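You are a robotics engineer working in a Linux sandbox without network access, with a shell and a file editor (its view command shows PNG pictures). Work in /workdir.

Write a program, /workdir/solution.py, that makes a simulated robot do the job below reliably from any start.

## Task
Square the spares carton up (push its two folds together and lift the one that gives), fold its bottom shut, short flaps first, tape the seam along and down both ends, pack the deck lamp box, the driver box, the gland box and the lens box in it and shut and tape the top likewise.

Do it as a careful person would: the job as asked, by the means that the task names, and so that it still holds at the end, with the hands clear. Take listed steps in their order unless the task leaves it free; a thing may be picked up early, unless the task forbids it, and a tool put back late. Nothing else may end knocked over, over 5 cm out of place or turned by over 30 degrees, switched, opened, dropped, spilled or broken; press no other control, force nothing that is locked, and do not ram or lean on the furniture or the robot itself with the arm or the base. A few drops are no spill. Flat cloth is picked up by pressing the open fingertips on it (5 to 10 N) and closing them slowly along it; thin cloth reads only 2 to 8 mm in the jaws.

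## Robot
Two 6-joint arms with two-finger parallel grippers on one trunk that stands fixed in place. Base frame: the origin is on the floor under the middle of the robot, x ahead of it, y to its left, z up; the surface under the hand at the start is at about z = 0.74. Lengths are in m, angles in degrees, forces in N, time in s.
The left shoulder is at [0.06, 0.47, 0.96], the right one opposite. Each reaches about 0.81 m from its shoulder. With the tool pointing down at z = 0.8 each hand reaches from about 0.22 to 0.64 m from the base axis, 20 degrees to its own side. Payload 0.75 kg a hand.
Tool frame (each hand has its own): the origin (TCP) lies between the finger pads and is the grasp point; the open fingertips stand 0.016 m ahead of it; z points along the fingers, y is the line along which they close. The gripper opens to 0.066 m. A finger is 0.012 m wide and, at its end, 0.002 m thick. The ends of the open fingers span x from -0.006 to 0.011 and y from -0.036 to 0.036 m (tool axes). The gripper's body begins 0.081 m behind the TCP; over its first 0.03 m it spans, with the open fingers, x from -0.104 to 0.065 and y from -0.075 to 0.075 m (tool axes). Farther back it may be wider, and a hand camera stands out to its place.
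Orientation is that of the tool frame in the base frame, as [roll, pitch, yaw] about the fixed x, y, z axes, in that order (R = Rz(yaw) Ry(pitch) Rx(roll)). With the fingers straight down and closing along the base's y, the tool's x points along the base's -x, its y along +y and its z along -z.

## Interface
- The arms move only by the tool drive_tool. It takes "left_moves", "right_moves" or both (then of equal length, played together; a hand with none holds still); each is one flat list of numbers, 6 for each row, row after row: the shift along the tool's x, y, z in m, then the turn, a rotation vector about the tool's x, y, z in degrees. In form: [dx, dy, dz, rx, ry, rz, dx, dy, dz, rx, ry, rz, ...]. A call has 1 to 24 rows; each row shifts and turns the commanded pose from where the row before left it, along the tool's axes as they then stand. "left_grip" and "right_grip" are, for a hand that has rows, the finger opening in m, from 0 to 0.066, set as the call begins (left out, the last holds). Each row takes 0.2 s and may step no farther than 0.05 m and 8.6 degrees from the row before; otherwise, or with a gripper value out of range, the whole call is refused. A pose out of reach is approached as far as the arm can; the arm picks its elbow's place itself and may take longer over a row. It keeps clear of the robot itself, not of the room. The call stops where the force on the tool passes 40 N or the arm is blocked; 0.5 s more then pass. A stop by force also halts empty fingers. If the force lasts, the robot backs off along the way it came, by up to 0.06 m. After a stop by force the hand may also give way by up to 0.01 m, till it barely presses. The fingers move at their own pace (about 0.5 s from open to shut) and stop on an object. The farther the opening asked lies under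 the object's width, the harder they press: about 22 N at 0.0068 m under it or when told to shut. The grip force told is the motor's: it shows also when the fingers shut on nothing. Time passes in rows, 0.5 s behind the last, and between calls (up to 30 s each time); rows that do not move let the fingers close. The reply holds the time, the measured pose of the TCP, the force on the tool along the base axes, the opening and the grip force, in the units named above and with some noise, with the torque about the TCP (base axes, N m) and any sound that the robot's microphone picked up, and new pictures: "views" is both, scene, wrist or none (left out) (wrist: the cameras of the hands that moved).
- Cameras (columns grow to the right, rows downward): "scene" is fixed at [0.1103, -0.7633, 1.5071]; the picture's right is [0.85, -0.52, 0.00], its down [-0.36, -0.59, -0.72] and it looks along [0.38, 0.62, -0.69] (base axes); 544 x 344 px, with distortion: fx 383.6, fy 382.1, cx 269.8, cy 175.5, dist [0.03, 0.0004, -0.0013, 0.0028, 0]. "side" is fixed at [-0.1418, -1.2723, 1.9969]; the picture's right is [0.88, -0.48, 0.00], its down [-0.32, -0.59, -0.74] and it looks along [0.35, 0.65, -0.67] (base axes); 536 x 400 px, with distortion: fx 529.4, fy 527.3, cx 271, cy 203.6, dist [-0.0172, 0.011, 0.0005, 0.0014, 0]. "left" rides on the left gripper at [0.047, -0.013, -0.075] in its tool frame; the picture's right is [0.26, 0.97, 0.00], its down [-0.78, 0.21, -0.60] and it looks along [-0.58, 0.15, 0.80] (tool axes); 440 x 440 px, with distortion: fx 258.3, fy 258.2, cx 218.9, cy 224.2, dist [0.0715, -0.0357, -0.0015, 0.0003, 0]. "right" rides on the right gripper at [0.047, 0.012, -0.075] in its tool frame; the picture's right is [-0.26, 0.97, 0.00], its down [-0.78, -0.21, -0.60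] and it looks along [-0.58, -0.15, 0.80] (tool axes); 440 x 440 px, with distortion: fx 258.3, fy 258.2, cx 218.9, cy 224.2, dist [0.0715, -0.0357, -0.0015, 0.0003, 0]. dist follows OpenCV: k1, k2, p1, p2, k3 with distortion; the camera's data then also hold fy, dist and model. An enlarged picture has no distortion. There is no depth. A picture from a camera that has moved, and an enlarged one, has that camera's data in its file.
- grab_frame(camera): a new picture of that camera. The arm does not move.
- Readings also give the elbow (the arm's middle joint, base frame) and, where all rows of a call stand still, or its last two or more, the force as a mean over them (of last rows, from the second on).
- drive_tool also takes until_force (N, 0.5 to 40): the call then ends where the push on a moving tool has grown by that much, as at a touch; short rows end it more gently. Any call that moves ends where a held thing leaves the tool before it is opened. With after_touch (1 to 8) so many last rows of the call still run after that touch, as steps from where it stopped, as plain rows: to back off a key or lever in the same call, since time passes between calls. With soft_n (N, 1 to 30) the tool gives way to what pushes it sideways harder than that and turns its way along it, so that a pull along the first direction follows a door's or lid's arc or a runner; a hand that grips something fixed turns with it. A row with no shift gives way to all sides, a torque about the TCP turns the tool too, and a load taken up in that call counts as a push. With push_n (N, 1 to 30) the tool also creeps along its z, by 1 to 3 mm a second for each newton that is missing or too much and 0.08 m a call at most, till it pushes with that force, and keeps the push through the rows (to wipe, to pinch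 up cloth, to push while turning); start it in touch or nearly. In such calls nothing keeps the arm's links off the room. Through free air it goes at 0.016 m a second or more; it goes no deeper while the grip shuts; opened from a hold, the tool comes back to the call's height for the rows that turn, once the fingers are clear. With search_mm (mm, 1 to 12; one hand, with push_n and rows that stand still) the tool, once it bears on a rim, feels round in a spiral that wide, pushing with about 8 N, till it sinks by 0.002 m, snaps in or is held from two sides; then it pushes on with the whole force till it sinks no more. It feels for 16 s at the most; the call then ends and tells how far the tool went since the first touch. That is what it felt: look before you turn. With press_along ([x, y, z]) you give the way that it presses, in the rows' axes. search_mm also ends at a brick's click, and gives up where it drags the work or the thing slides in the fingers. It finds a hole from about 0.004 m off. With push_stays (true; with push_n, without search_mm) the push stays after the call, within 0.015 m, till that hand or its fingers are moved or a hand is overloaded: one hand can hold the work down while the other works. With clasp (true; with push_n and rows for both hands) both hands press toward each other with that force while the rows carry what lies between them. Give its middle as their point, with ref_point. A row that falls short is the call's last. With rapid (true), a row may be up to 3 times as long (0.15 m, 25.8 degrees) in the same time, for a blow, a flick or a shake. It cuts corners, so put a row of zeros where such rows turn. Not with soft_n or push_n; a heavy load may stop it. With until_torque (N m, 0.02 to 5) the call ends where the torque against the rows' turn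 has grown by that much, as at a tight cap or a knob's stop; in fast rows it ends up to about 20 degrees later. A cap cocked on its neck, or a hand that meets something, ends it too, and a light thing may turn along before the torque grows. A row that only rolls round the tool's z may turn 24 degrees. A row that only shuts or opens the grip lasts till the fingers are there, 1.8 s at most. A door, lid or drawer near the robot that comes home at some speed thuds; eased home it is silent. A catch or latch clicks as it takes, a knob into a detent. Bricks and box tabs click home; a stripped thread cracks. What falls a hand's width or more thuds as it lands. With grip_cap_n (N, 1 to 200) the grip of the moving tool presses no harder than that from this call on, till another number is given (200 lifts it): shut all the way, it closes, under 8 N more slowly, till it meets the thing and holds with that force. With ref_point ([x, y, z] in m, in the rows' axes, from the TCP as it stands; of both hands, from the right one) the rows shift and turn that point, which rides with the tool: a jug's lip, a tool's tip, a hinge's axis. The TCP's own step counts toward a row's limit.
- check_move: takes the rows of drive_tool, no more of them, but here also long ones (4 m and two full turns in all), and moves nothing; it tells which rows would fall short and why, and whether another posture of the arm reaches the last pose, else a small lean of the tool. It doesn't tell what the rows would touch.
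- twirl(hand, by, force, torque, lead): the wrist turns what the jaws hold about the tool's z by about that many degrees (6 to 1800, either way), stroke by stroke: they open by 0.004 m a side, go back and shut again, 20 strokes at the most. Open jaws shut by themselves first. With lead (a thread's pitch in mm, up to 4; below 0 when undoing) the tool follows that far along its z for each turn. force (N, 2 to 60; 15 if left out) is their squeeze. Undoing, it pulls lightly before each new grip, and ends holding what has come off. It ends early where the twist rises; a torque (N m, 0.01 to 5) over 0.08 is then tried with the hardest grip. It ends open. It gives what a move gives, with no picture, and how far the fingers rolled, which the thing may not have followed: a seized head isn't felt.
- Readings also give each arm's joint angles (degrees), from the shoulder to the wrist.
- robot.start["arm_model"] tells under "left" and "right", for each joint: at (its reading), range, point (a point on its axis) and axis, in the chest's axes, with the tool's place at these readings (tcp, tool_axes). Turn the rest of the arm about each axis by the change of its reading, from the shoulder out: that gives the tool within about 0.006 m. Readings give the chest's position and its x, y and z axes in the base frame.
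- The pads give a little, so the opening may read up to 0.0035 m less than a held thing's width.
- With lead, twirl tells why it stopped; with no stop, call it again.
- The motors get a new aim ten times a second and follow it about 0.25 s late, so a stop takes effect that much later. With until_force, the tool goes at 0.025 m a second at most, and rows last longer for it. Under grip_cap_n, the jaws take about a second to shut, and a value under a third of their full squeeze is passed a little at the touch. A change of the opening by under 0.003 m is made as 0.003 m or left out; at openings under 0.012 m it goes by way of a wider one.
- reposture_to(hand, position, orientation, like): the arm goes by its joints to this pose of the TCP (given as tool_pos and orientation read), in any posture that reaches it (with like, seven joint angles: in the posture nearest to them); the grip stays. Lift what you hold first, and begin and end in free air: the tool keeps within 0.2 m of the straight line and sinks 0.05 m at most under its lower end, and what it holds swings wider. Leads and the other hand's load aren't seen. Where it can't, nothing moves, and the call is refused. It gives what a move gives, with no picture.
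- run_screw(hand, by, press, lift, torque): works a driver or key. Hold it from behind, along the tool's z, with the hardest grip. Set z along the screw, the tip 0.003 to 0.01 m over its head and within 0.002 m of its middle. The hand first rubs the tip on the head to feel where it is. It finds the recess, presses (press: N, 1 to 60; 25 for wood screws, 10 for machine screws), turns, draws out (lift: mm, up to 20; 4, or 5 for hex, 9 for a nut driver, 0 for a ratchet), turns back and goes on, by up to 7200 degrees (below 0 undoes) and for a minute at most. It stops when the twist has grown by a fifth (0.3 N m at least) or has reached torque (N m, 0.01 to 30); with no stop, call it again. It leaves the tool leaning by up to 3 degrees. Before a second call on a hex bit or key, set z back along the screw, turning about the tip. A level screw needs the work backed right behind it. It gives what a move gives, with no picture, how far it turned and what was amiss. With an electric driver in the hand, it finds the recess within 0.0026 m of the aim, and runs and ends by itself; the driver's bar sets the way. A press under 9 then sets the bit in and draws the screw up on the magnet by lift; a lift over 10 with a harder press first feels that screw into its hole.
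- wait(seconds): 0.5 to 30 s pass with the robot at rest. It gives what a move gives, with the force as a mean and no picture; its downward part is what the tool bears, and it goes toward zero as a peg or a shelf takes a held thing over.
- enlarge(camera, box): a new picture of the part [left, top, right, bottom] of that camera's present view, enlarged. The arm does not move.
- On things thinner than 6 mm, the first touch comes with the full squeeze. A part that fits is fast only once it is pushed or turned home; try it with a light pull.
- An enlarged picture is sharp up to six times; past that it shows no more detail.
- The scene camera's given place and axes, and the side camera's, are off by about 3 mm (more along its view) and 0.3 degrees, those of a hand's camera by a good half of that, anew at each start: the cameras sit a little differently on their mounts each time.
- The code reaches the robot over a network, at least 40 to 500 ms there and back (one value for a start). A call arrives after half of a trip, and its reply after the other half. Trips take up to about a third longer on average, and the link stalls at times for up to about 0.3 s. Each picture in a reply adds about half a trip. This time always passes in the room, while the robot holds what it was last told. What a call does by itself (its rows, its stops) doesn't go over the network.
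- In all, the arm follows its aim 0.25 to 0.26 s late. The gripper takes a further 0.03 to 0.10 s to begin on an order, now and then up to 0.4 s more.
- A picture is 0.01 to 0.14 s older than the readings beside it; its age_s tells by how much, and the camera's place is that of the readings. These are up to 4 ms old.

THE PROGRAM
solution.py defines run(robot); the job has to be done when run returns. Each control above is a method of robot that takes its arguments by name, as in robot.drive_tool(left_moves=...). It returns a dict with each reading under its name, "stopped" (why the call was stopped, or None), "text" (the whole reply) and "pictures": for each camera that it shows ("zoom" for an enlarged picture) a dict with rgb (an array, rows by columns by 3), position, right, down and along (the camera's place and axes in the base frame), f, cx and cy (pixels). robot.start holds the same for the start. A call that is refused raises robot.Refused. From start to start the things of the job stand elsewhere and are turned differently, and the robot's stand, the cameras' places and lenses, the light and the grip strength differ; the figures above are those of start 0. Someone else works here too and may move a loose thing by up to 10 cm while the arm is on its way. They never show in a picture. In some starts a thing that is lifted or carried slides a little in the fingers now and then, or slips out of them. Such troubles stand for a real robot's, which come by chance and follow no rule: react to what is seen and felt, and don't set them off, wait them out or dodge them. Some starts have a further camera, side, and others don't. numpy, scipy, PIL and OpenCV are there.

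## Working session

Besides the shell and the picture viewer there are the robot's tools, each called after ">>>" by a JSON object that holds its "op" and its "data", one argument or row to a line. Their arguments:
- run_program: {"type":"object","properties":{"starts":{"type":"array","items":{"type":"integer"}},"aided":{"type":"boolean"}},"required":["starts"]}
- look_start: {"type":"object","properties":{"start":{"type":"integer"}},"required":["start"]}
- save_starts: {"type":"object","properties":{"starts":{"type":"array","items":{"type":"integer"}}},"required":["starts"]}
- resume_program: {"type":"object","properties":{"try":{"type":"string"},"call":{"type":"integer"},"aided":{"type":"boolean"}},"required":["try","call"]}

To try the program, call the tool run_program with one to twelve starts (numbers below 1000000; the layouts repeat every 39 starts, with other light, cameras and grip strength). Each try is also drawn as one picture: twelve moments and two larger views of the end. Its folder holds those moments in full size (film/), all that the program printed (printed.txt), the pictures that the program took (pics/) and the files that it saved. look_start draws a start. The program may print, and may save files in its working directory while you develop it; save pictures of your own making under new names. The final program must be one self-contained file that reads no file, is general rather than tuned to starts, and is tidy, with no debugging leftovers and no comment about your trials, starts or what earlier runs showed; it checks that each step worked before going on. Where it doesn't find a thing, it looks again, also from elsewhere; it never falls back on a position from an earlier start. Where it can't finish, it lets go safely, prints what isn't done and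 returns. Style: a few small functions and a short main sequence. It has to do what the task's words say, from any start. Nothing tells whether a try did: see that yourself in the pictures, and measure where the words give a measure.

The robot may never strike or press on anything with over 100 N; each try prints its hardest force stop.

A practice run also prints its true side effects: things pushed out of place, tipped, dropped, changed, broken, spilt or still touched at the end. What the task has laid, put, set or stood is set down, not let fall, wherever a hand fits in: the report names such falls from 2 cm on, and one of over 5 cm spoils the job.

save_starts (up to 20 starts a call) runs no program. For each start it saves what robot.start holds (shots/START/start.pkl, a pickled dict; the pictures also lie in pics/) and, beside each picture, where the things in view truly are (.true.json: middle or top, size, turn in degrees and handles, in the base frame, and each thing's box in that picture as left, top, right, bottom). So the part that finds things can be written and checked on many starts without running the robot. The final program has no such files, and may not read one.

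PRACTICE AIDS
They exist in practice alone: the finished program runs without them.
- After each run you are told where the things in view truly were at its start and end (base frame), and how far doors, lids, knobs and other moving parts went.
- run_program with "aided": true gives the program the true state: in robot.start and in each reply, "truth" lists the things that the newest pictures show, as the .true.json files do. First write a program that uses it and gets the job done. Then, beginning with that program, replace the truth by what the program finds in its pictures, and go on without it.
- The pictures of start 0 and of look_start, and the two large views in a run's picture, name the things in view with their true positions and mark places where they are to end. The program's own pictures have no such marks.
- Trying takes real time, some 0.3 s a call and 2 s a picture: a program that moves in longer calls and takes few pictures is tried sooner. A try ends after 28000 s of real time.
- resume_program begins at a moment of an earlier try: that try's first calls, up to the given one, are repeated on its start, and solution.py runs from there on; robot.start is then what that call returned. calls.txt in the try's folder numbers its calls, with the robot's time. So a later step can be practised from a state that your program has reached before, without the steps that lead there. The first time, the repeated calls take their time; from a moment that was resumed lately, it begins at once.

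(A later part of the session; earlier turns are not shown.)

```bash
cd /workdir; python3 -c "
import json,pickle
for i in range(39):
    s=pickle.load(open(f'shots/{i}/start.pkl','rb'))
    th={}
    for c in s['pictures']:
        for t in json.load(open(f'shots/{i}/pics/000_{c}.true.json'))['things']: th[t['name']]=t
    print(i,list(s['pictures']), s['left_tool_pos'], s['right_tool_pos'], s['chest position'])
    for n,t in th.items():
        if 'flap' in n or 'wall' in n: continue
        print('    ',n,t.get('centre',t.get('top')),t.get('size'),t.get('yaw'),t.get('tilt'), t.get('foot_top_z'))
"
```

```text
0 ['scene', 'right', 'left', 'side'] [0.2893, 0.0129, 0.9453] [0.3429, -0.239, 1.0222] [0.0, -0.0001, 0.9599]
     spares carton [0.434, -0.234, 0.742] [0.22, 0.101, 0.004] -100.0 0 [0.74, 0.743]
     deck lamp box [0.365, -0.034, 0.761] [0.052, 0.052, 0.042] -167.0 0 [0.74, 0.782]
     spares carton inside [0.39, -0.227, 0.818] [0.208, 0.138] -100.0 None None
     driver box [0.467, -0.026, 0.755] [0.075, 0.046, 0.03] -89.0 0 [0.74, 0.77]
     gland box [0.399, 0.186, 0.756] [0.05, 0.066, 0.032] -107.0 0 [0.74, 0.772]
     lens box [0.571, 0.065, 0.753] [0.088, 0.044, 0.026] -167.0 0 [0.74, 0.766]
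1 ['scene', 'right', 'left', 'side'] [0.3536, 0.0112, 0.9689] [0.3864, -0.3352, 1.0018] [0.0001, -0.0001, 0.9598]
     spares carton [0.388, -0.267, 0.742] [0.22, 0.101, 0.004] -105.0 0 [0.74, 0.743]
     deck lamp box [0.549, 0.063, 0.761] [0.052, 0.052, 0.042] -144.0 0 [0.74, 0.782]
     spares carton inside [0.345, -0.256, 0.818] [0.208, 0.138] -105.0 None None
     driver box [0.302, -0.028, 0.755] [0.075, 0.046, 0.03] -78.0 0 [0.74, 0.77]
     gland box [0.535, -0.132, 0.756] [0.05, 0.066, 0.032] 13.0 0 [0.74, 0.772]
     lens box [0.433, 0.011, 0.753] [0.088, 0.044, 0.026] 122.0 0 [0.74, 0.766]
2 ['scene', 'right', 'left', 'side'] [0.4017, 0.5849, 0.9295] [0.3407, -0.328, 1.0316] [0.0001, -0.0001, 0.96]
     spares carton [0.383, -0.282, 0.742] [0.22, 0.101, 0.004] -68.0 0 [0.74, 0.743]
     deck lamp box [0.45, 0.023, 0.761] [0.052, 0.052, 0.042] 146.0 0 [0.74, 0.782]
     spares carton inside [0.342, -0.298, 0.818] [0.208, 0.138] -68.0 None None
     driver box [0.353, -0.036, 0.755] [0.075, 0.046, 0.03] -75.0 0 [0.74, 0.77]
     gland box [0.305, 0.084, 0.756] [0.05, 0.066, 0.032] -141.0 0 [0.74, 0.772]
     lens box [0.535, -0.02, 0.753] [0.088, 0.044, 0.026] 97.0 0 [0.74, 0.766]
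3 ['scene', 'right', 'left', 'side'] [0.3394, 0.102, 1.0246] [0.3528, -0.2252, 1.0422] [0.0001, 0.0, 0.9598]
     spares carton [0.326, -0.15, 0.742] [0.22, 0.101, 0.004] -110.0 0 [0.74, 0.743]
     deck lamp box [0.342, 0.136, 0.761] [0.052, 0.052, 0.042] -125.0 0 [0.74, 0.782]
     spares carton inside [0.284, -0.135, 0.818] [0.208, 0.138] -110.0 None None
     driver box [0.29, 0.246, 0.755] [0.075, 0.046, 0.03] -64.0 0 [0.74, 0.77]
     gland box [0.298, 0.038, 0.756] [0.05, 0.066, 0.032] 63.0 0 [0.74, 0.772]
     lens box [0.494, 0.1, 0.753] [0.088, 0.044, 0.026] 69.0 0 [0.74, 0.766]
     leaflet [0.693, -0.161, 0.873] [0.42, 0.193, 0.265] -84.0 0 [0.74, 1.005]
4 ['scene', 'right', 'left', 'side'] [0.3349, 0.1158, 1.0256] [0.3806, -0.1732, 0.9712] [0.0, -0.0001, 0.9598]
     spares carton [0.341, -0.141, 0.742] [0.22, 0.101, 0.004] -110.0 0 [0.74, 0.743]
     deck lamp box [0.239, 0.1, 0.761] [0.052, 0.052, 0.042] -5.0 0 [0.74, 0.782]
     spares carton inside [0.299, -0.126, 0.818] [0.208, 0.138] -110.0 None None
     driver box [0.339, 0.1, 0.755] [0.075, 0.046, 0.03] 49.0 0 [0.74, 0.77]
     gland box [0.426, 0.211, 0.756] [0.05, 0.066, 0.032] -165.0 0 [0.74, 0.772]
     lens box [0.514, 0.025, 0.753] [0.088, 0.044, 0.026] 22.0 0 [0.74, 0.766]
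5 ['scene', 'right', 'left', 'side'] [0.4048, 0.5746, 0.9309] [0.3261, -0.3385, 0.9848] [-0.0001, -0.0, 0.96]
     spares carton [0.369, -0.319, 0.742] [0.22, 0.101, 0.004] -101.0 0 [0.74, 0.743]
     deck lamp box [0.478, -0.049, 0.761] [0.052, 0.052, 0.042] -92.0 0 [0.74, 0.782]
     spares carton inside [0.325, -0.31, 0.818] [0.208, 0.138] -101.0 None None
     driver box [0.442, -0.151, 0.755] [0.075, 0.046, 0.03] -166.0 0 [0.74, 0.77]
     gland box [0.44, 0.108, 0.756] [0.05, 0.066, 0.032] -46.0 0 [0.74, 0.772]
     lens box [0.565, 0.036, 0.753] [0.088, 0.044, 0.026] 77.0 0 [0.74, 0.766]
     red tape gun [0.401, -0.718, 0.769] [0.307, 0.125, 0.058] 22.0 0 [0.74, 0.798]
     leaflet [0.736, -0.423, 0.873] [0.42, 0.193, 0.265] -100.0 0 [0.74, 1.005]
6 ['scene', 'right', 'left', 'side'] [0.34, 0.0995, 1.0245] [0.4077, -0.2942, 1.0332] [0.0001, 0.0, 0.96]
     spares carton [0.38, -0.175, 0.742] [0.22, 0.101, 0.004] -90.0 0 [0.74, 0.743]
     deck lamp box [0.443, -0.001, 0.761] [0.052, 0.052, 0.042] 144.0 0 [0.74, 0.782]
     spares carton inside [0.335, -0.175, 0.818] [0.208, 0.138] -90.0 None None
     driver box [0.422, 0.196, 0.755] [0.075, 0.046, 0.03] -140.0 0 [0.74, 0.77]
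     gland box [0.288, 0.141, 0.756] [0.05, 0.066, 0.032] 118.0 0 [0.74, 0.772]
     lens box [0.574, -0.011, 0.753] [0.088, 0.044, 0.026] -84.0 0 [0.74, 0.766]
7 ['scene', 'right', 'left', 'side'] [0.2884, 0.0336, 1.0672] [0.3313, -0.3344, 1.0394] [-0.0001, 0.0001, 0.96]
     spares carton [0.497, -0.298, 0.742] [0.22, 0.101, 0.004] -75.0 0 [0.74, 0.743]
     deck lamp box [0.387, -0.071, 0.761] [0.052, 0.052, 0.042] -25.0 0 [0.74, 0.782]
     spares carton inside [0.454, -0.309, 0.818] [0.208, 0.138] -75.0 None None
     driver box [0.601, 0.068, 0.755] [0.075, 0.046, 0.03] 116.0 0 [0.74, 0.77]
     gland box [0.497, 0.003, 0.756] [0.05, 0.066, 0.032] -151.0 0 [0.74, 0.772]
     lens box [0.612, -0.073, 0.753] [0.088, 0.044, 0.026] -120.0 0 [0.74, 0.766]
8 ['scene', 'right', 'left', 'side'] [0.3516, 0.0419, 0.9873] [0.3404, -0.315, 1.0602] [-0.0002, -0.0, 0.9601]
     spares carton [0.359, -0.234, 0.742] [0.22, 0.101, 0.004] -80.0 0 [0.74, 0.743]
     deck lamp box [0.308, -0.06, 0.761] [0.052, 0.052, 0.042] 63.0 0 [0.74, 0.782]
     spares carton inside [0.315, -0.242, 0.818] [0.208, 0.138] -80.0 None None
     driver box [0.352, 0.079, 0.755] [0.075, 0.046, 0.03] 83.0 0 [0.74, 0.77]
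     gland box [0.272, 0.139, 0.756] [0.05, 0.066, 0.032] 100.0 0 [0.74, 0.772]
     lens box [0.503, 0.08, 0.753] [0.088, 0.044, 0.026] 14.0 0 [0.74, 0.766]
9 ['scene', 'right', 'left', 'side'] [0.3469, 0.0711, 0.9854] [0.4459, -0.3187, 1.0274] [-0.0002, 0.0001, 0.9601]
     spares carton [0.317, -0.207, 0.742] [0.22, 0.101, 0.004] -78.0 0 [0.74, 0.743]
     deck lamp box [0.46, 0.006, 0.761] [0.052, 0.052, 0.042] -98.0 0 [0.74, 0.782]
     spares carton inside [0.273, -0.217, 0.818] [0.208, 0.138] -78.0 None None
     driver box [0.599, 0.103, 0.755] [0.075, 0.046, 0.03] -34.0 0 [0.74, 0.77]
     gland box [0.374, 0.185, 0.756] [0.05, 0.066, 0.032] 172.0 0 [0.74, 0.772]
     lens box [0.307, -0.018, 0.753] [0.088, 0.044, 0.026] -149.0 0 [0.74, 0.766]
     leaflet [0.682, -0.334, 0.873] [0.42, 0.193, 0.265] -85.0 0 [0.74, 1.005]
10 ['scene', 'right', 'left', 'side'] [0.3331, 0.1207, 1.0281] [0.3184, -0.1553, 1.0211] [0.0, 0.0001, 0.9601]
     spares carton [0.38, -0.175, 0.742] [0.22, 0.101, 0.004] -90.0 0 [0.74, 0.743]
     deck lamp box [0.283, 0.039, 0.761] [0.052, 0.052, 0.042] -50.0 0 [0.74, 0.782]
     spares carton inside [0.335, -0.175, 0.818] [0.208, 0.138] -90.0 None None
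     driver box [0.468, 0.174, 0.755] [0.075, 0.046, 0.03] -34.0 0 [0.74, 0.77]
     gland box [0.332, 0.234, 0.756] [0.05, 0.066, 0.032] 122.0 0 [0.74, 0.772]
     lens box [0.59, 0.064, 0.753] [0.088, 0.044, 0.026] 79.0 0 [0.74, 0.766]
11 ['scene', 'right', 'left', 'side'] [0.3475, 0.0678, 0.9717] [0.4256, -0.2951, 1.0232] [0.0, -0.0, 0.9599]
     spares carton [0.42, -0.181, 0.742] [0.22, 0.101, 0.004] -110.0 0 [0.74, 0.743]
     deck lamp box [0.335, 0.071, 0.761] [0.052, 0.052, 0.042] 134.0 0 [0.74, 0.782]
     spares carton inside [0.379, -0.166, 0.818] [0.208, 0.138] -110.0 None None
     driver box [0.437, 0.016, 0.755] [0.075, 0.046, 0.03] -5.0 0 [0.74, 0.77]
     gland box [0.544, 0.1, 0.756] [0.05, 0.066, 0.032] -177.0 0 [0.74, 0.772]
     lens box [0.515, 0.191, 0.753] [0.088, 0.044, 0.026] 163.0 0 [0.74, 0.766]
     red tape gun [0.525, -0.493, 0.769] [0.307, 0.125, 0.058] 26.0 0 [0.74, 0.798]
12 ['scene', 'right', 'left', 'side'] [0.3515, 0.042, 1.0216] [0.3387, -0.3098, 0.9744] [-0.0, -0.0, 0.9601]
     spares carton [0.38, -0.225, 0.742] [0.22, 0.101, 0.004] -90.0 0 [0.74, 0.743]
     deck lamp box [0.288, -0.05, 0.761] [0.052, 0.052, 0.042] 152.0 0 [0.74, 0.782]
     spares carton inside [0.335, -0.225, 0.818] [0.208, 0.138] -90.0 None None
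     driver box [0.463, 0.131, 0.755] [0.075, 0.046, 0.03] 50.0 0 [0.74, 0.77]
     gland box [0.336, 0.159, 0.756] [0.05, 0.066, 0.032] 165.0 0 [0.74, 0.772]
     lens box [0.536, -0.048, 0.753] [0.088, 0.044, 0.026] 117.0 0 [0.74, 0.766]
13 ['scene', 'right', 'left', 'side'] [0.3404, 0.098, 1.044] [0.3753, -0.2388, 1.0271] [-0.0001, 0.0001, 0.9597]
     spares carton [0.454, -0.168, 0.742] [0.22, 0.101, 0.004] -104.0 0 [0.74, 0.743]
     deck lamp box [0.461, 0.046, 0.761] [0.052, 0.052, 0.042] 52.0 0 [0.74, 0.782]
     spares carton inside [0.411, -0.157, 0.818] [0.208, 0.138] -104.0 None None
     driver box [0.535, 0.142, 0.755] [0.075, 0.046, 0.03] 24.0 0 [0.74, 0.77]
     gland box [0.43, 0.14, 0.756] [0.05, 0.066, 0.032] -88.0 0 [0.74, 0.772]
     lens box [0.658, 0.187, 0.753] [0.088, 0.044, 0.026] -123.0 0 [0.74, 0.766]
14 ['scene', 'right', 'left', 'side'] [0.3463, 0.0736, 1.0059] [0.4034, -0.2123, 0.9748] [0.0002, -0.0002, 0.9601]
     spares carton [0.386, -0.14, 0.742] [0.22, 0.101, 0.004] -53.0 0 [0.74, 0.743]
     deck lamp box [0.598, 0.063, 0.761] [0.052, 0.052, 0.042] 60.0 0 [0.74, 0.782]
     spares carton inside [0.35, -0.166, 0.818] [0.208, 0.138] -53.0 None None
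     driver box [0.596, -0.051, 0.755] [0.075, 0.046, 0.03] -23.0 0 [0.74, 0.77]
     gland box [0.398, 0.214, 0.756] [0.05, 0.066, 0.032] 122.0 0 [0.74, 0.772]
     lens box [0.497, 0.059, 0.753] [0.088, 0.044, 0.026] 24.0 0 [0.74, 0.766]
     red tape gun [0.52, -0.571, 0.769] [0.307, 0.125, 0.058] 31.0 0 [0.74, 0.798]
15 ['scene', 'right', 'left', 'side'] [0.3492, 0.0606, 0.9959] [0.4182, -0.3121, 0.9753] [0.0001, 0.0001, 0.9599]
     spares carton [0.48, -0.175, 0.742] [0.22, 0.101, 0.004] -90.0 0 [0.74, 0.743]
     deck lamp box [0.535, 0.166, 0.761] [0.052, 0.052, 0.042] 38.0 0 [0.74, 0.782]
     spares carton inside [0.435, -0.175, 0.818] [0.208, 0.138] -90.0 None None
     driver box [0.539, -0.014, 0.755] [0.075, 0.046, 0.03] -96.0 0 [0.74, 0.77]
     gland box [0.376, 0.207, 0.756] [0.05, 0.066, 0.032] -118.0 0 [0.74, 0.772]
     lens box [0.44, 0.045, 0.753] [0.088, 0.044, 0.026] 56.0 0 [0.74, 0.766]
16 ['scene', 'right', 'left', 'side'] [0.3537, -0.0031, 0.9759] [0.3357, -0.3447, 1.0029] [0.0, 0.0, 0.96]
     spares carton [0.289, -0.263, 0.742] [0.22, 0.101, 0.004] -59.0 0 [0.74, 0.743]
     deck lamp box [0.426, 0.06, 0.761] [0.052, 0.052, 0.042] -112.0 0 [0.74, 0.782]
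     spares carton inside [0.251, -0.286, 0.818] [0.208, 0.138] -59.0 None None
     driver box [0.544, -0.016, 0.755] [0.075, 0.046, 0.03] 65.0 0 [0.74, 0.77]
     gland box [0.304, -0.01, 0.756] [0.05, 0.066, 0.032] 165.0 0 [0.74, 0.772]
     lens box [0.405, -0.056, 0.753] [0.088, 0.044, 0.026] 167.0 0 [0.74, 0.766]
17 ['scene', 'right', 'left', 'side'] [0.2898, -0.0027, 0.9962] [0.3318, -0.402, 1.0517] [-0.0, 0.0002, 0.96]
     deck lamp box [0.369, -0.009, 0.761] [0.052, 0.052, 0.042] -2.0 0 [0.74, 0.782]
     spares carton inside [0.349, -0.25, 0.818] [0.208, 0.138] -120.0 None None
     driver box [0.225, 0.043, 0.755] [0.075, 0.046, 0.03] 113.0 0 [0.74, 0.77]
     gland box [0.235, 0.212, 0.756] [0.05, 0.066, 0.032] -87.0 0 [0.74, 0.772]
     lens box [0.412, -0.08, 0.753] [0.088, 0.044, 0.026] -174.0 0 [0.74, 0.766]
     red tape gun [0.438, -0.633, 0.769] [0.307, 0.125, 0.058] 10.0 0 [0.74, 0.798]
     leaflet [0.659, -0.187, 0.873] [0.42, 0.193, 0.265] -83.0 0 [0.74, 1.005]
18 ['scene', 'right', 'left', 'side'] [0.2892, 0.0211, 1.0611] [0.4062, -0.3415, 1.0679] [0.0001, 0.0, 0.9601]
     spares carton [0.272, -0.229, 0.742] [0.22, 0.101, 0.004] -87.0 0 [0.74, 0.743]
     deck lamp box [0.364, -0.045, 0.761] [0.052, 0.052, 0.042] -86.0 0 [0.74, 0.782]
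     spares carton inside [0.228, -0.232, 0.818] [0.208, 0.138] -87.0 None None
     driver box [0.327, 0.072, 0.755] [0.075, 0.046, 0.03] 25.0 0 [0.74, 0.77]
     gland box [0.392, 0.168, 0.756] [0.05, 0.066, 0.032] 170.0 0 [0.74, 0.772]
     lens box [0.528, 0.045, 0.753] [0.088, 0.044, 0.026] -59.0 0 [0.74, 0.766]
     leaflet [0.593, -0.267, 0.873] [0.42, 0.193, 0.265] -92.0 0 [0.74, 1.005]
19 ['scene', 'right', 'left', 'side'] [0.2899, 0.0173, 1.0383] [0.4776, -0.3309, 0.9814] [-0.0001, -0.0, 0.96]
     spares carton [0.336, -0.204, 0.742] [0.22, 0.101, 0.004] -62.0 0 [0.74, 0.743]
     deck lamp box [0.463, 0.004, 0.761] [0.052, 0.052, 0.042] -157.0 0 [0.74, 0.782]
     spares carton inside [0.297, -0.225, 0.818] [0.208, 0.138] -62.0 None None
     driver box [0.383, 0.165, 0.755] [0.075, 0.046, 0.03] 116.0 0 [0.74, 0.77]
     gland box [0.559, -0.107, 0.756] [0.05, 0.066, 0.032] -143.0 0 [0.74, 0.772]
     lens box [0.559, 0.104, 0.753] [0.088, 0.044, 0.026] -65.0 0 [0.74, 0.766]
     leaflet [0.733, -0.345, 0.873] [0.42, 0.193, 0.265] -85.0 0 [0.74, 1.005]
     red tape gun [0.4, -0.579, 0.769] [0.307, 0.125, 0.058] 20.0 0 [0.74, 0.798]
20 ['scene', 'right', 'left', 'side'] [0.3483, 0.0616, 1.0183] [0.34, -0.2442, 1.0508] [-0.0001, 0.0, 0.9599]
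     spares carton [0.453, -0.211, 0.742] [0.22, 0.101, 0.004] -112.0 0 [0.74, 0.743]
     deck lamp box [0.384, 0.27, 0.761] [0.052, 0.052, 0.042] -146.0 0 [0.74, 0.782]
     spares carton inside [0.411, -0.194, 0.818] [0.208, 0.138] -112.0 None None
     driver box [0.428, 0.038, 0.755] [0.075, 0.046, 0.03] 94.0 0 [0.74, 0.77]
     gland box [0.279, 0.043, 0.756] [0.05, 0.066, 0.032] -140.0 0 [0.74, 0.772]
     lens box [0.538, 0.071, 0.753] [0.088, 0.044, 0.026] 175.0 0 [0.74, 0.766]
21 ['scene', 'right', 'left', 'side'] [0.3393, 0.0992, 0.9719] [0.3659, -0.2022, 1.013] [-0.0001, 0.0, 0.96]
     spares carton [0.397, -0.179, 0.742] [0.22, 0.101, 0.004] -87.0 0 [0.74, 0.743]
     deck lamp box [0.326, 0.042, 0.761] [0.052, 0.052, 0.042] 19.0 0 [0.74, 0.782]
     spares carton inside [0.352, -0.181, 0.818] [0.208, 0.138] -87.0 None None
     driver box [0.545, 0.003, 0.755] [0.075, 0.046, 0.03] -16.0 0 [0.74, 0.77]
     gland box [0.392, 0.143, 0.756] [0.05, 0.066, 0.032] -121.0 0 [0.74, 0.772]
     lens box [0.574, 0.193, 0.753] [0.088, 0.044, 0.026] 15.0 0 [0.74, 0.766]
22 ['scene', 'right', 'left', 'side'] [0.3125, 0.1658, 1.0532] [0.281, -0.0716, 1.0587] [-0.0, -0.0001, 0.96]
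     spares carton [0.431, -0.069, 0.742] [0.22, 0.101, 0.004] -79.0 0 [0.74, 0.743]
     deck lamp box [0.382, 0.276, 0.761] [0.052, 0.052, 0.042] -120.0 0 [0.74, 0.782]
     spares carton inside [0.387, -0.077, 0.818] [0.208, 0.138] -79.0 None None
     driver box [0.554, 0.177, 0.755] [0.075, 0.046, 0.03] 97.0 0 [0.74, 0.77]
     gland box [0.392, 0.177, 0.756] [0.05, 0.066, 0.032] -95.0 0 [0.74, 0.772]
     lens box [0.588, 0.088, 0.753] [0.088, 0.044, 0.026] 1.0 0 [0.74, 0.766]
23 ['scene', 'right', 'left', 'side'] [0.3411, 0.0962, 1.0241] [0.3326, -0.2541, 1.026] [0.0, 0.0001, 0.96]
     spares carton [0.43, -0.21, 0.742] [0.22, 0.101, 0.004] -113.0 0 [0.74, 0.743]
     deck lamp box [0.284, 0.218, 0.761] [0.052, 0.052, 0.042] -123.0 0 [0.74, 0.782]
     spares carton inside [0.389, -0.192, 0.818] [0.208, 0.138] -113.0 None None
     driver box [0.284, -0.056, 0.755] [0.075, 0.046, 0.03] -58.0 0 [0.74, 0.77]
     gland box [0.396, 0.019, 0.756] [0.05, 0.066, 0.032] -47.0 0 [0.74, 0.772]
     lens box [0.369, 0.163, 0.753] [0.088, 0.044, 0.026] 104.0 0 [0.74, 0.766]
     leaflet [0.681, -0.211, 0.873] [0.42, 0.193, 0.265] -98.0 0 [0.74, 1.005]
24 ['scene', 'right', 'left', 'side'] [0.285, 0.0546, 1.0526] [0.3521, -0.2258, 1.0459] [0.0001, -0.0002, 0.96]
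     spares carton [0.458, -0.149, 0.742] [0.22, 0.101, 0.004] -87.0 0 [0.74, 0.743]
     deck lamp box [0.38, 0.061, 0.761] [0.052, 0.052, 0.042] -162.0 0 [0.74, 0.782]
     spares carton inside [0.413, -0.152, 0.818] [0.208, 0.138] -87.0 None None
     driver box [0.463, 0.025, 0.755] [0.075, 0.046, 0.03] -79.0 0 [0.74, 0.77]
     gland box [0.562, 0.067, 0.756] [0.05, 0.066, 0.032] -96.0 0 [0.74, 0.772]
     lens box [0.618, 0.202, 0.753] [0.088, 0.044, 0.026] 140.0 0 [0.74, 0.766]
25 ['scene', 'right', 'left', 'side'] [0.3428, 0.0898, 1.0224] [0.4107, -0.2658, 1.0487] [0.0, 0.0001, 0.96]
     spares carton [0.352, -0.149, 0.742] [0.22, 0.101, 0.004] -78.0 0 [0.74, 0.743]
     deck lamp box [0.307, 0.135, 0.761] [0.052, 0.052, 0.042] -174.0 0 [0.74, 0.782]
     spares carton inside [0.308, -0.159, 0.818] [0.208, 0.138] -78.0 None None
     driver box [0.36, 0.265, 0.755] [0.075, 0.046, 0.03] 132.0 0 [0.74, 0.77]
     gland box [0.434, 0.127, 0.756] [0.05, 0.066, 0.032] -44.0 0 [0.74, 0.772]
     lens box [0.551, 0.145, 0.753] [0.088, 0.044, 0.026] 76.0 0 [0.74, 0.766]
26 ['scene', 'right', 'left', 'side'] [0.2881, 0.0343, 1.0464] [0.3693, -0.276, 1.0089] [-0.0001, -0.0002, 0.9598]
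     spares carton [0.273, -0.207, 0.742] [0.22, 0.101, 0.004] -85.0 0 [0.74, 0.743]
     deck lamp box [0.318, 0.05, 0.761] [0.052, 0.052, 0.042] 29.0 0 [0.74, 0.782]
     spares carton inside [0.228, -0.21, 0.818] [0.208, 0.138] -85.0 None None
     driver box [0.52, 0.09, 0.755] [0.075, 0.046, 0.03] -2.0 0 [0.74, 0.77]
     gland box [0.232, 0.228, 0.756] [0.05, 0.066, 0.032] -76.0 0 [0.74, 0.772]
     lens box [0.444, 0.016, 0.753] [0.088, 0.044, 0.026] -167.0 0 [0.74, 0.766]
     leaflet [0.56, -0.253, 0.873] [0.42, 0.193, 0.265] -97.0 0 [0.74, 1.005]
27 ['scene', 'right', 'left', 'side'] [0.2819, 0.0697, 1.0705] [0.3312, -0.2555, 1.0548] [0.0, 0.0001, 0.96]
     deck lamp box [0.609, -0.085, 0.761] [0.052, 0.052, 0.042] 168.0 0 [0.74, 0.782]
     spares carton inside [0.426, -0.204, 0.818] [0.208, 0.138] -119.0 None None
     driver box [0.578, 0.134, 0.755] [0.075, 0.046, 0.03] -122.0 0 [0.74, 0.77]
     gland box [0.41, 0.1, 0.756] [0.05, 0.066, 0.032] 121.0 0 [0.74, 0.772]
     lens box [0.528, 0.02, 0.753] [0.088, 0.044, 0.026] 178.0 0 [0.74, 0.766]
28 ['scene', 'right', 'left', 'side'] [0.345, 0.0794, 0.9824] [0.3499, -0.229, 1.0019] [0.0, -0.0, 0.96]
     spares carton [0.359, -0.163, 0.742] [0.22, 0.101, 0.004] -75.0 0 [0.74, 0.743]
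     deck lamp box [0.541, -0.061, 0.761] [0.052, 0.052, 0.042] 36.0 0 [0.74, 0.782]
     spares carton inside [0.316, -0.174, 0.818] [0.208, 0.138] -75.0 None None
     driver box [0.352, 0.019, 0.755] [0.075, 0.046, 0.03] -56.0 0 [0.74, 0.77]
     gland box [0.489, 0.035, 0.756] [0.05, 0.066, 0.032] 47.0 0 [0.74, 0.772]
     lens box [0.306, 0.134, 0.753] [0.088, 0.044, 0.026] -105.0 0 [0.74, 0.766]
29 ['scene', 'right', 'left', 'side'] [0.2894, 0.0215, 1.0475] [0.345, -0.2892, 1.0457] [0.0001, -0.0001, 0.96]
     spares carton [0.361, -0.195, 0.742] [0.22, 0.101, 0.004] -90.0 0 [0.74, 0.743]
     deck lamp box [0.286, -0.003, 0.761] [0.052, 0.052, 0.042] 77.0 0 [0.74, 0.782]
     spares carton inside [0.316, -0.195, 0.818] [0.208, 0.138] -90.0 None None
     driver box [0.422, 0.051, 0.755] [0.075, 0.046, 0.03] 127.0 0 [0.74, 0.77]
     gland box [0.335, 0.192, 0.756] [0.05, 0.066, 0.032] -134.0 0 [0.74, 0.772]
     lens box [0.241, 0.115, 0.753] [0.088, 0.044, 0.026] -102.0 0 [0.74, 0.766]
30 ['scene', 'right', 'left', 'side'] [0.3391, 0.1019, 1.0139] [0.3119, -0.1682, 1.0531] [0.0001, 0.0, 0.9601]
     spares carton [0.356, -0.186, 0.742] [0.22, 0.101, 0.004] -96.0 0 [0.74, 0.743]
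     deck lamp box [0.347, 0.099, 0.761] [0.052, 0.052, 0.042] 134.0 0 [0.74, 0.782]
     spares carton inside [0.311, -0.181, 0.818] [0.208, 0.138] -96.0 None None
     driver box [0.478, 0.02, 0.755] [0.075, 0.046, 0.03] -79.0 0 [0.74, 0.77]
     gland box [0.4, 0.241, 0.756] [0.05, 0.066, 0.032] -32.0 0 [0.74, 0.772]
     lens box [0.556, 0.16, 0.753] [0.088, 0.044, 0.026] -152.0 0 [0.74, 0.766]
31 ['scene', 'right', 'left', 'side'] [0.3481, 0.066, 1.0276] [0.3689, -0.2939, 1.0698] [0.0, 0.0, 0.96]
     spares carton [0.301, -0.168, 0.742] [0.22, 0.101, 0.004] -77.0 0 [0.74, 0.743]
     deck lamp box [0.328, 0.168, 0.761] [0.052, 0.052, 0.042] 132.0 0 [0.74, 0.782]
     spares carton inside [0.257, -0.178, 0.818] [0.208, 0.138] -77.0 None None
     driver box [0.559, -0.007, 0.755] [0.075, 0.046, 0.03] -167.0 0 [0.74, 0.77]
     gland box [0.533, 0.086, 0.756] [0.05, 0.066, 0.032] 108.0 0 [0.74, 0.772]
     lens box [0.307, 0.036, 0.753] [0.088, 0.044, 0.026] 140.0 0 [0.74, 0.766]
     leaflet [0.678, -0.326, 0.873] [0.42, 0.193, 0.265] -90.0 0 [0.74, 1.005]
     red tape gun [0.399, -0.606, 0.769] [0.307, 0.125, 0.058] 1.0 0 [0.74, 0.798]
32 ['scene', 'right', 'left', 'side'] [0.3402, 0.0991, 1.0031] [0.3635, -0.2076, 1.0406] [-0.0001, 0.0001, 0.96]
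     spares carton [0.447, -0.157, 0.742] [0.22, 0.101, 0.004] -83.0 0 [0.74, 0.743]
     deck lamp box [0.496, 0.138, 0.761] [0.052, 0.052, 0.042] 96.0 0 [0.74, 0.782]
     spares carton inside [0.403, -0.162, 0.818] [0.208, 0.138] -83.0 None None
     driver box [0.637, 0.247, 0.755] [0.075, 0.046, 0.03] 37.0 0 [0.74, 0.77]
     gland box [0.405, 0.18, 0.756] [0.05, 0.066, 0.032] -146.0 0 [0.74, 0.772]
     lens box [0.511, 0.032, 0.753] [0.088, 0.044, 0.026] -110.0 0 [0.74, 0.766]
33 ['scene', 'right', 'left', 'side'] [0.2879, 0.0386, 1.059] [0.3486, -0.2985, 0.9756] [0.0001, -0.0, 0.9599]
     spares carton [0.453, -0.213, 0.742] [0.22, 0.101, 0.004] -74.0 0 [0.74, 0.743]
     deck lamp box [0.321, -0.035, 0.761] [0.052, 0.052, 0.042] 105.0 0 [0.74, 0.782]
     spares carton inside [0.41, -0.226, 0.818] [0.208, 0.138] -74.0 None None
     driver box [0.443, 0.034, 0.755] [0.075, 0.046, 0.03] -65.0 0 [0.74, 0.77]
     gland box [0.488, 0.169, 0.756] [0.05, 0.066, 0.032] -81.0 0 [0.74, 0.772]
     lens box [0.545, 0.029, 0.753] [0.088, 0.044, 0.026] 49.0 0 [0.74, 0.766]
34 ['scene', 'right', 'left', 'side'] [0.3474, 0.0719, 1.0164] [0.4609, -0.3329, 0.9793] [-0.0, -0.0, 0.9601]
     spares carton [0.485, -0.167, 0.742] [0.22, 0.101, 0.004] -89.0 0 [0.74, 0.743]
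     deck lamp box [0.269, 0.015, 0.761] [0.052, 0.052, 0.042] -114.0 0 [0.74, 0.782]
     spares carton inside [0.441, -0.168, 0.818] [0.208, 0.138] -89.0 None None
     driver box [0.298, 0.187, 0.755] [0.075, 0.046, 0.03] -112.0 0 [0.74, 0.77]
     gland box [0.515, 0.129, 0.756] [0.05, 0.066, 0.032] 15.0 0 [0.74, 0.772]
     lens box [0.631, 0.069, 0.753] [0.088, 0.044, 0.026] 157.0 0 [0.74, 0.766]
35 ['scene', 'right', 'left', 'side'] [0.3495, 0.0548, 0.997] [0.309, -0.1729, 1.0743] [0.0001, -0.0, 0.96]
     spares carton [0.337, -0.16, 0.742] [0.22, 0.101, 0.004] -86.0 0 [0.74, 0.743]
     deck lamp box [0.467, 0.055, 0.761] [0.052, 0.052, 0.042] 64.0 0 [0.74, 0.782]
     spares carton inside [0.293, -0.164, 0.818] [0.208, 0.138] -86.0 None None
     driver box [0.456, 0.149, 0.755] [0.075, 0.046, 0.03] 85.0 0 [0.74, 0.77]
     gland box [0.316, 0.097, 0.756] [0.05, 0.066, 0.032] 155.0 0 [0.74, 0.772]
     lens box [0.571, 0.034, 0.753] [0.088, 0.044, 0.026] 79.0 0 [0.74, 0.766]
36 ['scene', 'right', 'left', 'side'] [0.3484, 0.0615, 1.0026] [0.3977, -0.2513, 1.0252] [-0.0, 0.0, 0.9598]
     spares carton [0.34, -0.165, 0.742] [0.22, 0.101, 0.004] -66.0 0 [0.74, 0.743]
     deck lamp box [0.241, 0.052, 0.761] [0.052, 0.052, 0.042] 103.0 0 [0.74, 0.782]
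     spares carton inside [0.3, -0.183, 0.818] [0.208, 0.138] -66.0 None None
     driver box [0.28, 0.209, 0.755] [0.075, 0.046, 0.03] 161.0 0 [0.74, 0.77]
     gland box [0.494, 0.114, 0.756] [0.05, 0.066, 0.032] 93.0 0 [0.74, 0.772]
     lens box [0.361, 0.1, 0.753] [0.088, 0.044, 0.026] 151.0 0 [0.74, 0.766]
37 ['scene', 'right', 'left', 'side'] [0.2897, -0.0061, 1.0001] [0.3643, -0.373, 1.0749] [-0.0001, -0.0, 0.96]
     spares carton [0.291, -0.23, 0.742] [0.22, 0.101, 0.004] -70.0 0 [0.74, 0.743]
     deck lamp box [0.424, 0.038, 0.761] [0.052, 0.052, 0.042] -3.0 0 [0.74, 0.782]
     spares carton inside [0.25, -0.246, 0.818] [0.208, 0.138] -70.0 None None
     driver box [0.331, 0.094, 0.755] [0.075, 0.046, 0.03] -135.0 0 [0.74, 0.77]
     gland box [0.298, -0.018, 0.756] [0.05, 0.066, 0.032] -115.0 0 [0.74, 0.772]
     lens box [0.534, 0.094, 0.753] [0.088, 0.044, 0.026] -109.0 0 [0.74, 0.766]
     red tape gun [0.394, -0.582, 0.769] [0.307, 0.125, 0.058] 14.0 0 [0.74, 0.798]
     leaflet [0.634, -0.205, 0.873] [0.42, 0.193, 0.265] -92.0 0 [0.74, 1.005]
38 ['scene', 'right', 'left', 'side'] [0.2892, -0.0002, 0.9461] [0.5, -0.471, 0.9402] [-0.0002, -0.0001, 0.9599]
     spares carton [0.396, -0.298, 0.742] [0.22, 0.101, 0.004] -109.0 0 [0.74, 0.743]
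     deck lamp box [0.509, -0.122, 0.761] [0.052, 0.052, 0.042] -151.0 0 [0.74, 0.782]
     spares carton inside [0.354, -0.283, 0.818] [0.208, 0.138] -109.0 None None
     driver box [0.353, 0.03, 0.755] [0.075, 0.046, 0.03] -166.0 0 [0.74, 0.77]
     gland box [0.22, 0.06, 0.756] [0.05, 0.066, 0.032] -149.0 0 [0.74, 0.772]
     lens box [0.546, -0.049, 0.753] [0.088, 0.044, 0.026] -3.0 0 [0.74, 0.766]
     leaflet [0.714, -0.35, 0.873] [0.42, 0.193, 0.265] -90.0 0 [0.74, 1.005]
     red tape gun [0.354, -0.686, 0.769] [0.307, 0.125, 0.058] 10.0 0 [0.74, 0.798]
```

```bash
cd /workdir; python3 -c "
import pickle,cv2,numpy as np
ims=[]
for i in range(12):
    s=pickle.load(open(f'shots/{i}/start.pkl','rb'))
    im=s['pictures']['scene']['rgb']
    im=cv2.resize(im,(544,344)).copy()
    cv2.putText(im,str(i),(5,20),0,0.7,(255,0,0),2)
    ims.append(im)
g=np.vstack([np.hstack(ims[r*3:r*3+3]) for r in range(4)])
cv2.imwrite('pics/grid0.png',g[:,:,::-1])
"
```

```text
(no output)
```

View /workdir/pics/grid0.png

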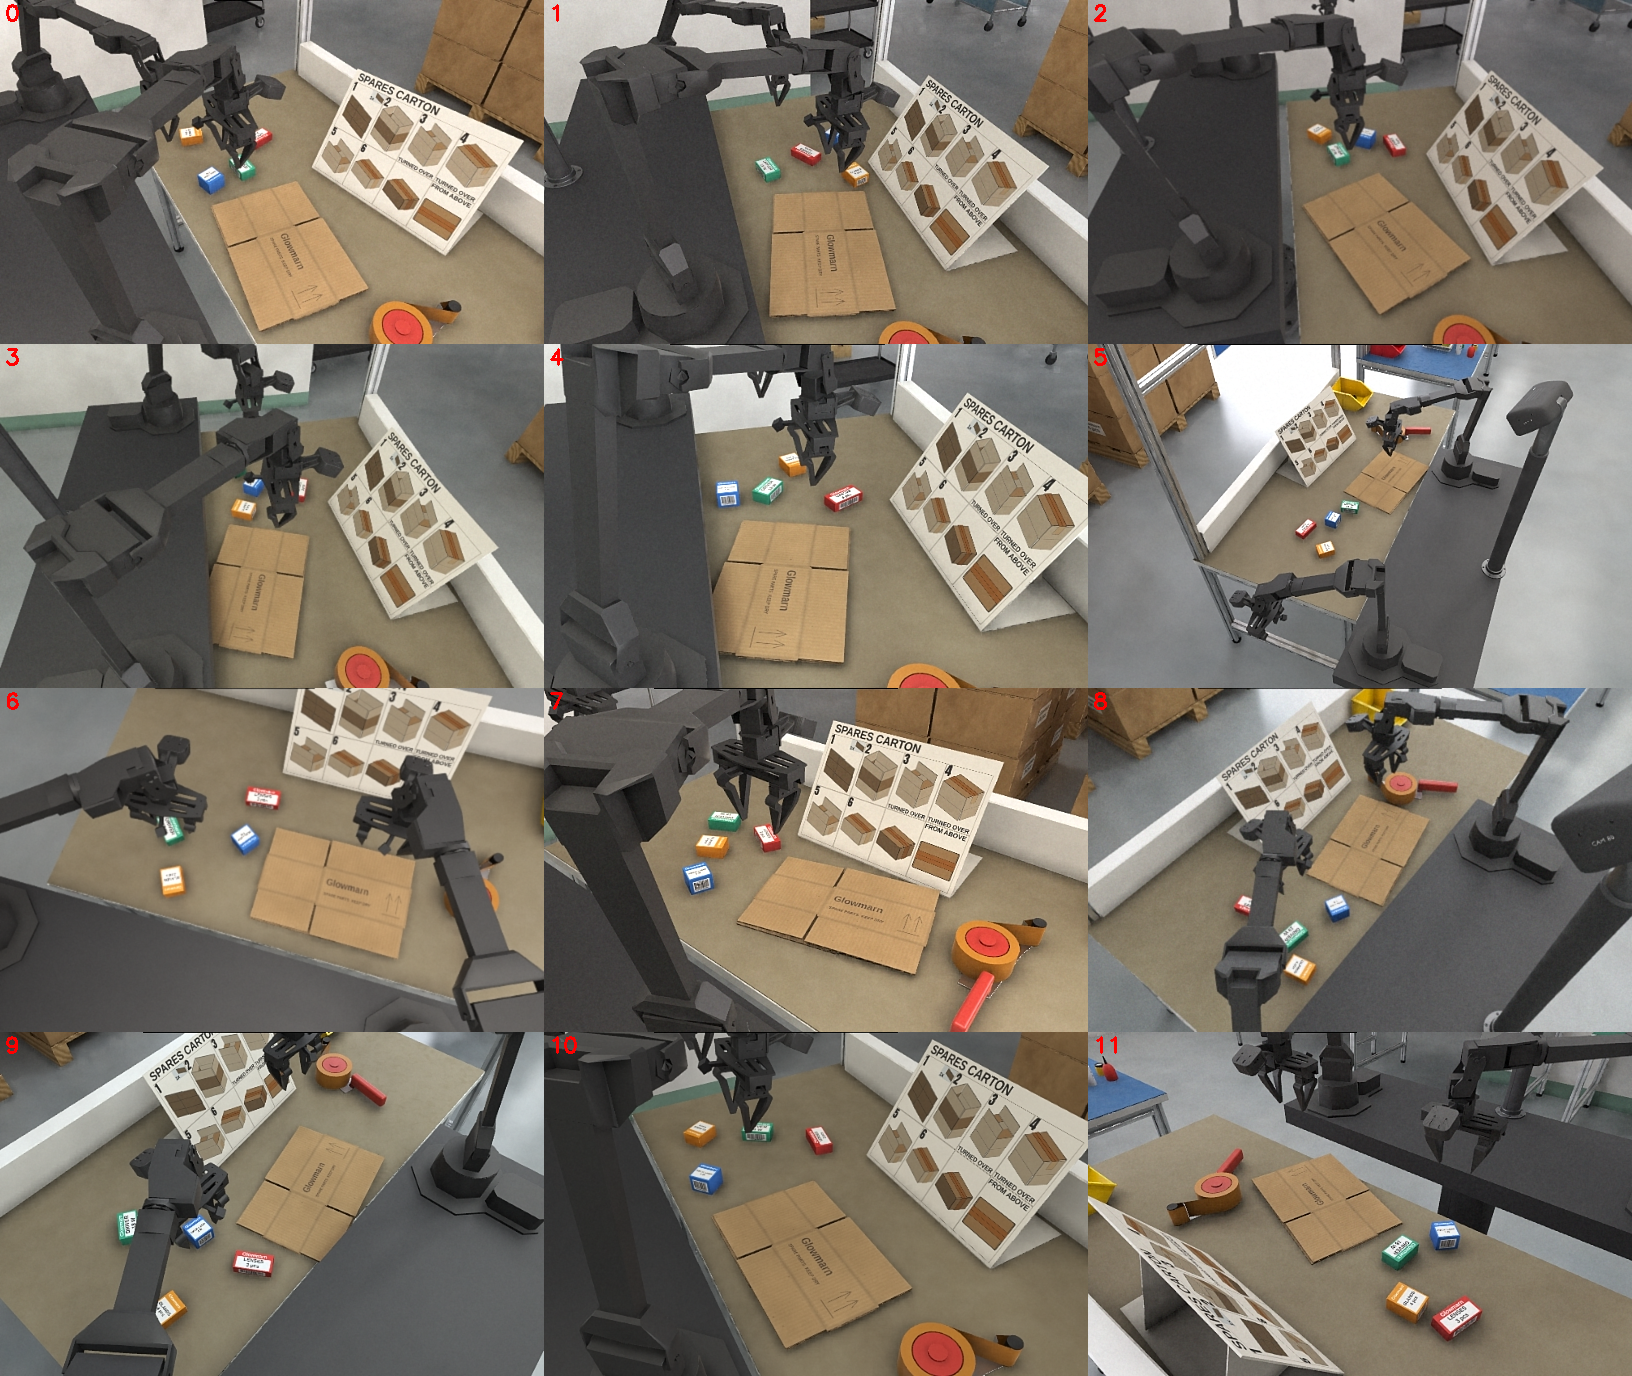

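```bash
cd /workdir; cat > solution.py <<'EOF'
import numpy as np, cv2, json
def run(robot):
    def sv(n,r,c='zoom'):
        cv2.imwrite(n+'.png', r['pictures'][c]['rgb'][:,:,::-1])
    sv('leaf1', robot.enlarge(camera='scene', box=[250,60,460,220]))
    sv('leaf2', robot.enlarge(camera='scene', box=[260,70,360,150]))
    sv('leaf3', robot.enlarge(camera='scene', box=[340,80,460,160]))
    sv('leaf4', robot.enlarge(camera='scene', box=[250,120,350,200]))
    sv('leaf5', robot.enlarge(camera='scene', box=[330,130,440,215]))
    sv('gun', robot.enlarge(camera='scene', box=[380,210,530,344]))
    sv('cart', robot.enlarge(camera='scene', box=[180,150,410,300]))
    r=robot.wait(seconds=1)
    print(r['text'])
    print(json.dumps(robot.start.get('truth'),indent=0))
EOF
```

```text
(no output)
```

>>> {"op": "run_program", "data": {
  "starts": [7],
  "aided": true
}}

```text
start 7: the program ran to its end; ended at 3 s after 8 calls; force stops 0; side effects: none; picture: runs/003_start7/film.png
truly, at the start (base frame, m): spares carton middle [0.497, -0.298, 0.742], turned -75.0 degrees; deck lamp box middle [0.387, -0.071, 0.761], turned -25.0 degrees; spares carton inside top [0.454, -0.309, 0.818], turned -75.0 degrees; driver box middle [0.601, 0.068, 0.755], turned 116.0 degrees; gland box middle [0.497, 0.003, 0.756], turned -151.0 degrees; lens box middle [0.612, -0.073, 0.753], turned -120.0 degrees; spares carton left bottom flap middle [0.406, -0.286, 0.748], turned to 0.0 degrees (shut 90.0, open 0.0); spares carton front bottom flap middle [0.411, -0.321, 0.742], turned to 0.0 degrees (shut 90.0, open 0.0); spares carton left wall middle [0.488, -0.264, 0.748], turned to 2.0 degrees (shut 90.0, open 0.0); spares carton back bottom flap middle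 [0.45, -0.466, 0.751], turned to 0.0 degrees (shut 90.0, open 0.0); spares carton right bottom flap middle [0.463, -0.499, 0.744], turned to -0.0 degrees (shut 90.0, open 0.0); spares carton back wall middle [0.536, -0.443, 0.751], turned to 178.0 degrees (shut 90.0, open 0.0); spares carton left top flap middle [0.57, -0.242, 0.748], turned to 0.0 degrees (shut 90.0, open 0.0); spares carton right wall middle [0.545, -0.477, 0.744], turned to 2.0 degrees (shut 90.0, open 0.0); spares carton front top flap middle [0.583, -0.275, 0.742], turned to 0.0 degrees (shut 90.0, open 0.0); spares carton back top flap middle [0.621, -0.42, 0.751], turned to 0.0 degrees (shut 90.0, open 0.0)
truly, at the end (base frame, m): spares carton middle [0.497, -0.298, 0.742], turned -75.0 degrees; deck lamp box middle [0.387, -0.071, 0.761], turned -25.0 degrees; spares carton inside top [0.454, -0.309, 0.818], turned -75.0 degrees; driver box middle [0.601, 0.068, 0.755], turned 116.0 degrees; gland box middle [0.497, 0.003, 0.756], turned -151.0 degrees; lens box middle [0.612, -0.073, 0.753], turned -120.0 degrees; spares carton left bottom flap middle [0.406, -0.286, 0.748], turned to 0.0 degrees (shut 90.0, open 0.0); spares carton front bottom flap middle [0.411, -0.321, 0.742], turned to 0.0 degrees (shut 90.0, open 0.0); spares carton left wall middle [0.488, -0.264, 0.748], turned to 2.0 degrees (shut 90.0, open 0.0); spares carton back bottom flap middle [0.45, -0.466, 0.751], turned to 0.0 degrees (shut 90.0, open 0.0); spares carton right bottom flap middle [0.463, -0.499, 0.744], turned to -0.0 degrees (shut 90.0, open 0.0); spares carton back wall middle [0.536, -0.443, 0.751], turned to 178.0 degrees (shut 90.0, open 0.0); spares carton left top flap middle [0.57, -0.242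, 0.748], turned to 0.0 degrees (shut 90.0, open 0.0); spares carton right wall middle [0.545, -0.477, 0.744], turned to 2.0 degrees (shut 90.0, open 0.0); spares carton front top flap middle [0.583, -0.275, 0.742], turned to 0.0 degrees (shut 90.0, open 0.0); spares carton back top flap middle [0.621, -0.42, 0.751], turned to 0.0 degrees (shut 90.0, open 0.0)
truly, parts that move: spares carton left bottom flap turns from 90 (shut) to 0 (open) degrees: 0 at the start, 0 to 0 on the way, 0 at the end; spares carton front bottom flap turns from 90 (shut) to 0 (open) degrees: 0 at the start, 0 to 0 on the way, 0 at the end; spares carton left wall turns from 90 (shut) to 0 (open) degrees: 2 at the start, 2 to 2 on the way, 2 at the end; spares carton back bottom flap turns from 90 (shut) to 0 (open) degrees: 0 at the start, 0 to 0 on the way, 0 at the end; spares carton right bottom flap turns from 90 (shut) to 0 (open) degrees: -0 at the start, -0 to -0 on the way, -0 at the end; spares carton back wall turns from 90 (shut) to 0 (open) degrees: 178 at the start, 178 to 178 on the way, 178 at the end; spares carton left top flap turns from 90 (shut) to 0 (open) degrees: 0 at the start, 0 to 0 on the way, 0 at the end; spares carton right wall turns from 90 (shut) to 0 (open) degrees: 2 at the start, 2 to 2 on the way, 2 at the end
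"foot_top_z": [
0.74,
0.772
]
},
{
"name": "lens box",
"centre": [
0.612,
-0.073,
0.753
],
"size": [
0.088,
0.044,
0.026
],
"yaw": -120.0,
"tilt": 0,
"foot_top_z": [
0.74,
0.766
]
},
{
"name": "spares carton left bottom flap",
"centre": [
0.406,
-0.286,
0.748
],
"handles": [
[
0.383,
-0.317,
0.749
]
],
"moves": "turns",
"axis": [
0.26,
-0.97,
0.03
],
"pivot": [
0.443,
-0.276,
0.748
],
"now": 0.0,
"shut_open": [
90.0,
0.0
]
},
{
"name": "spares carton front bottom flap",
"centre": [
0.411,
-0.321,
0.742
],
"handles": [
[
0.373,
-0.294,
0.742
]
],
"moves": "turns",
"axis": [
-0.26,
0.97,
0.0
],
"pivot": [
0.448,
-0.311,
0.742
],
"now": 0.0,
"shut_open": [
90.0,
0.0
]
},
{
"name": "spares carton left wall",
"centre": [
0.488,
-0.264,
0.748
],
"moves": "turns",
"axis": [
-0.97,
-0.26,
0.0
],
"pivot": [
0.507,
-0.336,
0.749
],
"now": 2.0,
"shut_open": [
90.0,
0.0
]
},
{
"name": "spares carton back bottom flap",
"centre": [
0.45,
-0.466,
0.751
],
"handles": [
[
0.43,
-0.508,
0.751
]
],
"moves": "turns",
"axis": [
0.26,
-0.97,
0.0
],
"pivot": [
0.487,
-0.456,
0.751
],
"now": 0.0,
"shut_open": [
90.0,
0.0
]
},
{
"name": "spares carton right bottom flap",
"centre": [
0.463,
-0.499,
0.744
],
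"handles": [
[
0.428,
-0.483,
0.744
]
],
"moves": "turns",
"axis": [
-0.26,
0.97,
-0.03
],
"pivot": [
0.499,
-0.489,
0.744
],
"now": -0.0,
"shut_open": [
90.0,
0.0
]
},
{
"name": "spares carton back wall",
"centre": [
0.536,
-0.443,
0.751
],
"moves": "turns",
"axis": [
-0.97,
-0.26,
0.0
],
"pivot": [
0.564,
-0.549,
0.749
],
"now": 178.0,
"shut_open": [
90.0,
0.0
]
},
{
"name": "spares carton left top flap",
"centre": [
0.57,
-0.242,
0.748
],
"handles": [
[
0.599,
-0.235,
0.748
]
],
"moves": "turns",
"axis": [
-0.26,
0.97,
-0.03
],
"pivot": [
0.533,
-0.252,
0.748
],
"now": 0.0,
"shut_open": [
90.0,
0.0
]
},
{
"name": "spares carton right wall",
"centre": [
0.545,
-0.477,
0.744
],
"moves": "turns",
"axis": [
-0.97,
-0.26,
0.0
],
"pivot": [
0.525,
-0.404,
0.743
],
"now": 2.0,
"shut_open": [
90.0,
0.0
]
},
{
"name": "spares carton front top flap",
"centre": [
0.583,
-0.275,
0.742
],
"handles": [
[
0.612,
-0.267,
0.742
]
],
"moves": "turns",
"axis": [
0.26,
-0.97,
0.0
],
"pivot": [
0.546,
-0.285,
0.742
],
"now": 0.0,
"shut_open": [
90.0,
0.0
]
},
{
"name": "spares carton back top flap",
"centre": [
0.621,
-0.42,
0.751
],
"handles": [
[
0.65,
-0.412,
0.751
]
],
"moves": "turns",
"axis": [
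-0.26,
0.97,
0.0
],
"pivot": [
0.585,
-0.43,
0.751
],
"now": 0.0,
"shut_open": [
90.0,
0.0
]
}
]
```

```bash
cd /workdir; ls -R runs/003_start7 | head -60; cat runs/003_start7/calls.txt; head -30 runs/003_start7/printed.txt
```

```text
runs/003_start7:
calls.txt
cart.png
film
film.png
gun.png
leaf1.png
leaf2.png
leaf3.png
leaf4.png
leaf5.png
pics
printed.txt
solution.py

runs/003_start7/film:
00_0s.png
01_0s.png
02_0s.png
03_0s.png
04_0s.png
05_0s.png
06_3s.png
07_3s.png
08_3s.png
09_3s.png
10_3s.png
11_3s.png

runs/003_start7/pics:
000_left.json
000_left.png
000_right.json
000_right.png
000_scene.json
000_scene.png
000_side.json
000_side.png
001_zoom.json
001_zoom.png
002_zoom.json
002_zoom.png
003_zoom.json
003_zoom.png
004_zoom.json
004_zoom.png
005_zoom.json
005_zoom.png
006_zoom.json
006_zoom.png
007_zoom.json
007_zoom.png
1 0.1 s enlarge
2 0.2 s enlarge
3 0.4 s enlarge
4 0.5 s enlarge
5 0.6 s enlarge
6 0.8 s enlarge
7 0.9 s enlarge
8 2.6 s wait
t: 2.6
left_tool_pos: [0.2886, 0.0338, 1.0671]
left_orientation: [179.2, -0.3, -180.0]
left_ft_force: [0.4, -0.4, 0.7]
left_mean force: [0.34, -0.77, 0.56]
left_ft_torque: [0.0, 0.06, 0.0]
left_width: 0.066
left_gripper_force: 0.1
left_joint angles: [62.4, 31.3, 0.0, 43.0, -0.1, 106.6, 62.3]
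left_elbow: [0.1559, 0.2869, 1.1861]
right_tool_pos: [0.3313, -0.3341, 1.0395]
right_orientation: [-179.8, -0.4, -179.9]
right_ft_force: [-0.5, -0.3, -1.9]
right_mean force: [-0.25, 0.19, -0.02]
right_ft_torque: [-0.05, -0.01, 0.05]
right_width: 0.066
right_gripper_force: 0.1
right_joint angles: [26.5, -10.1, 0.0, 105.2, 0.1, 85.4, 26.4]
right_elbow: [0.065, -0.4669, 1.2658]
chest position: [-0.0001, 0.0001, 0.96]
chest axes: [[1.0, 0.0, 0.0], [0.0, 1.0, 0.0], [0.0, 0.0, 1.0]]
[
{
"name": "spares carton",
"centre": [
0.497,
-0.298,
0.742
],
"size": [
```

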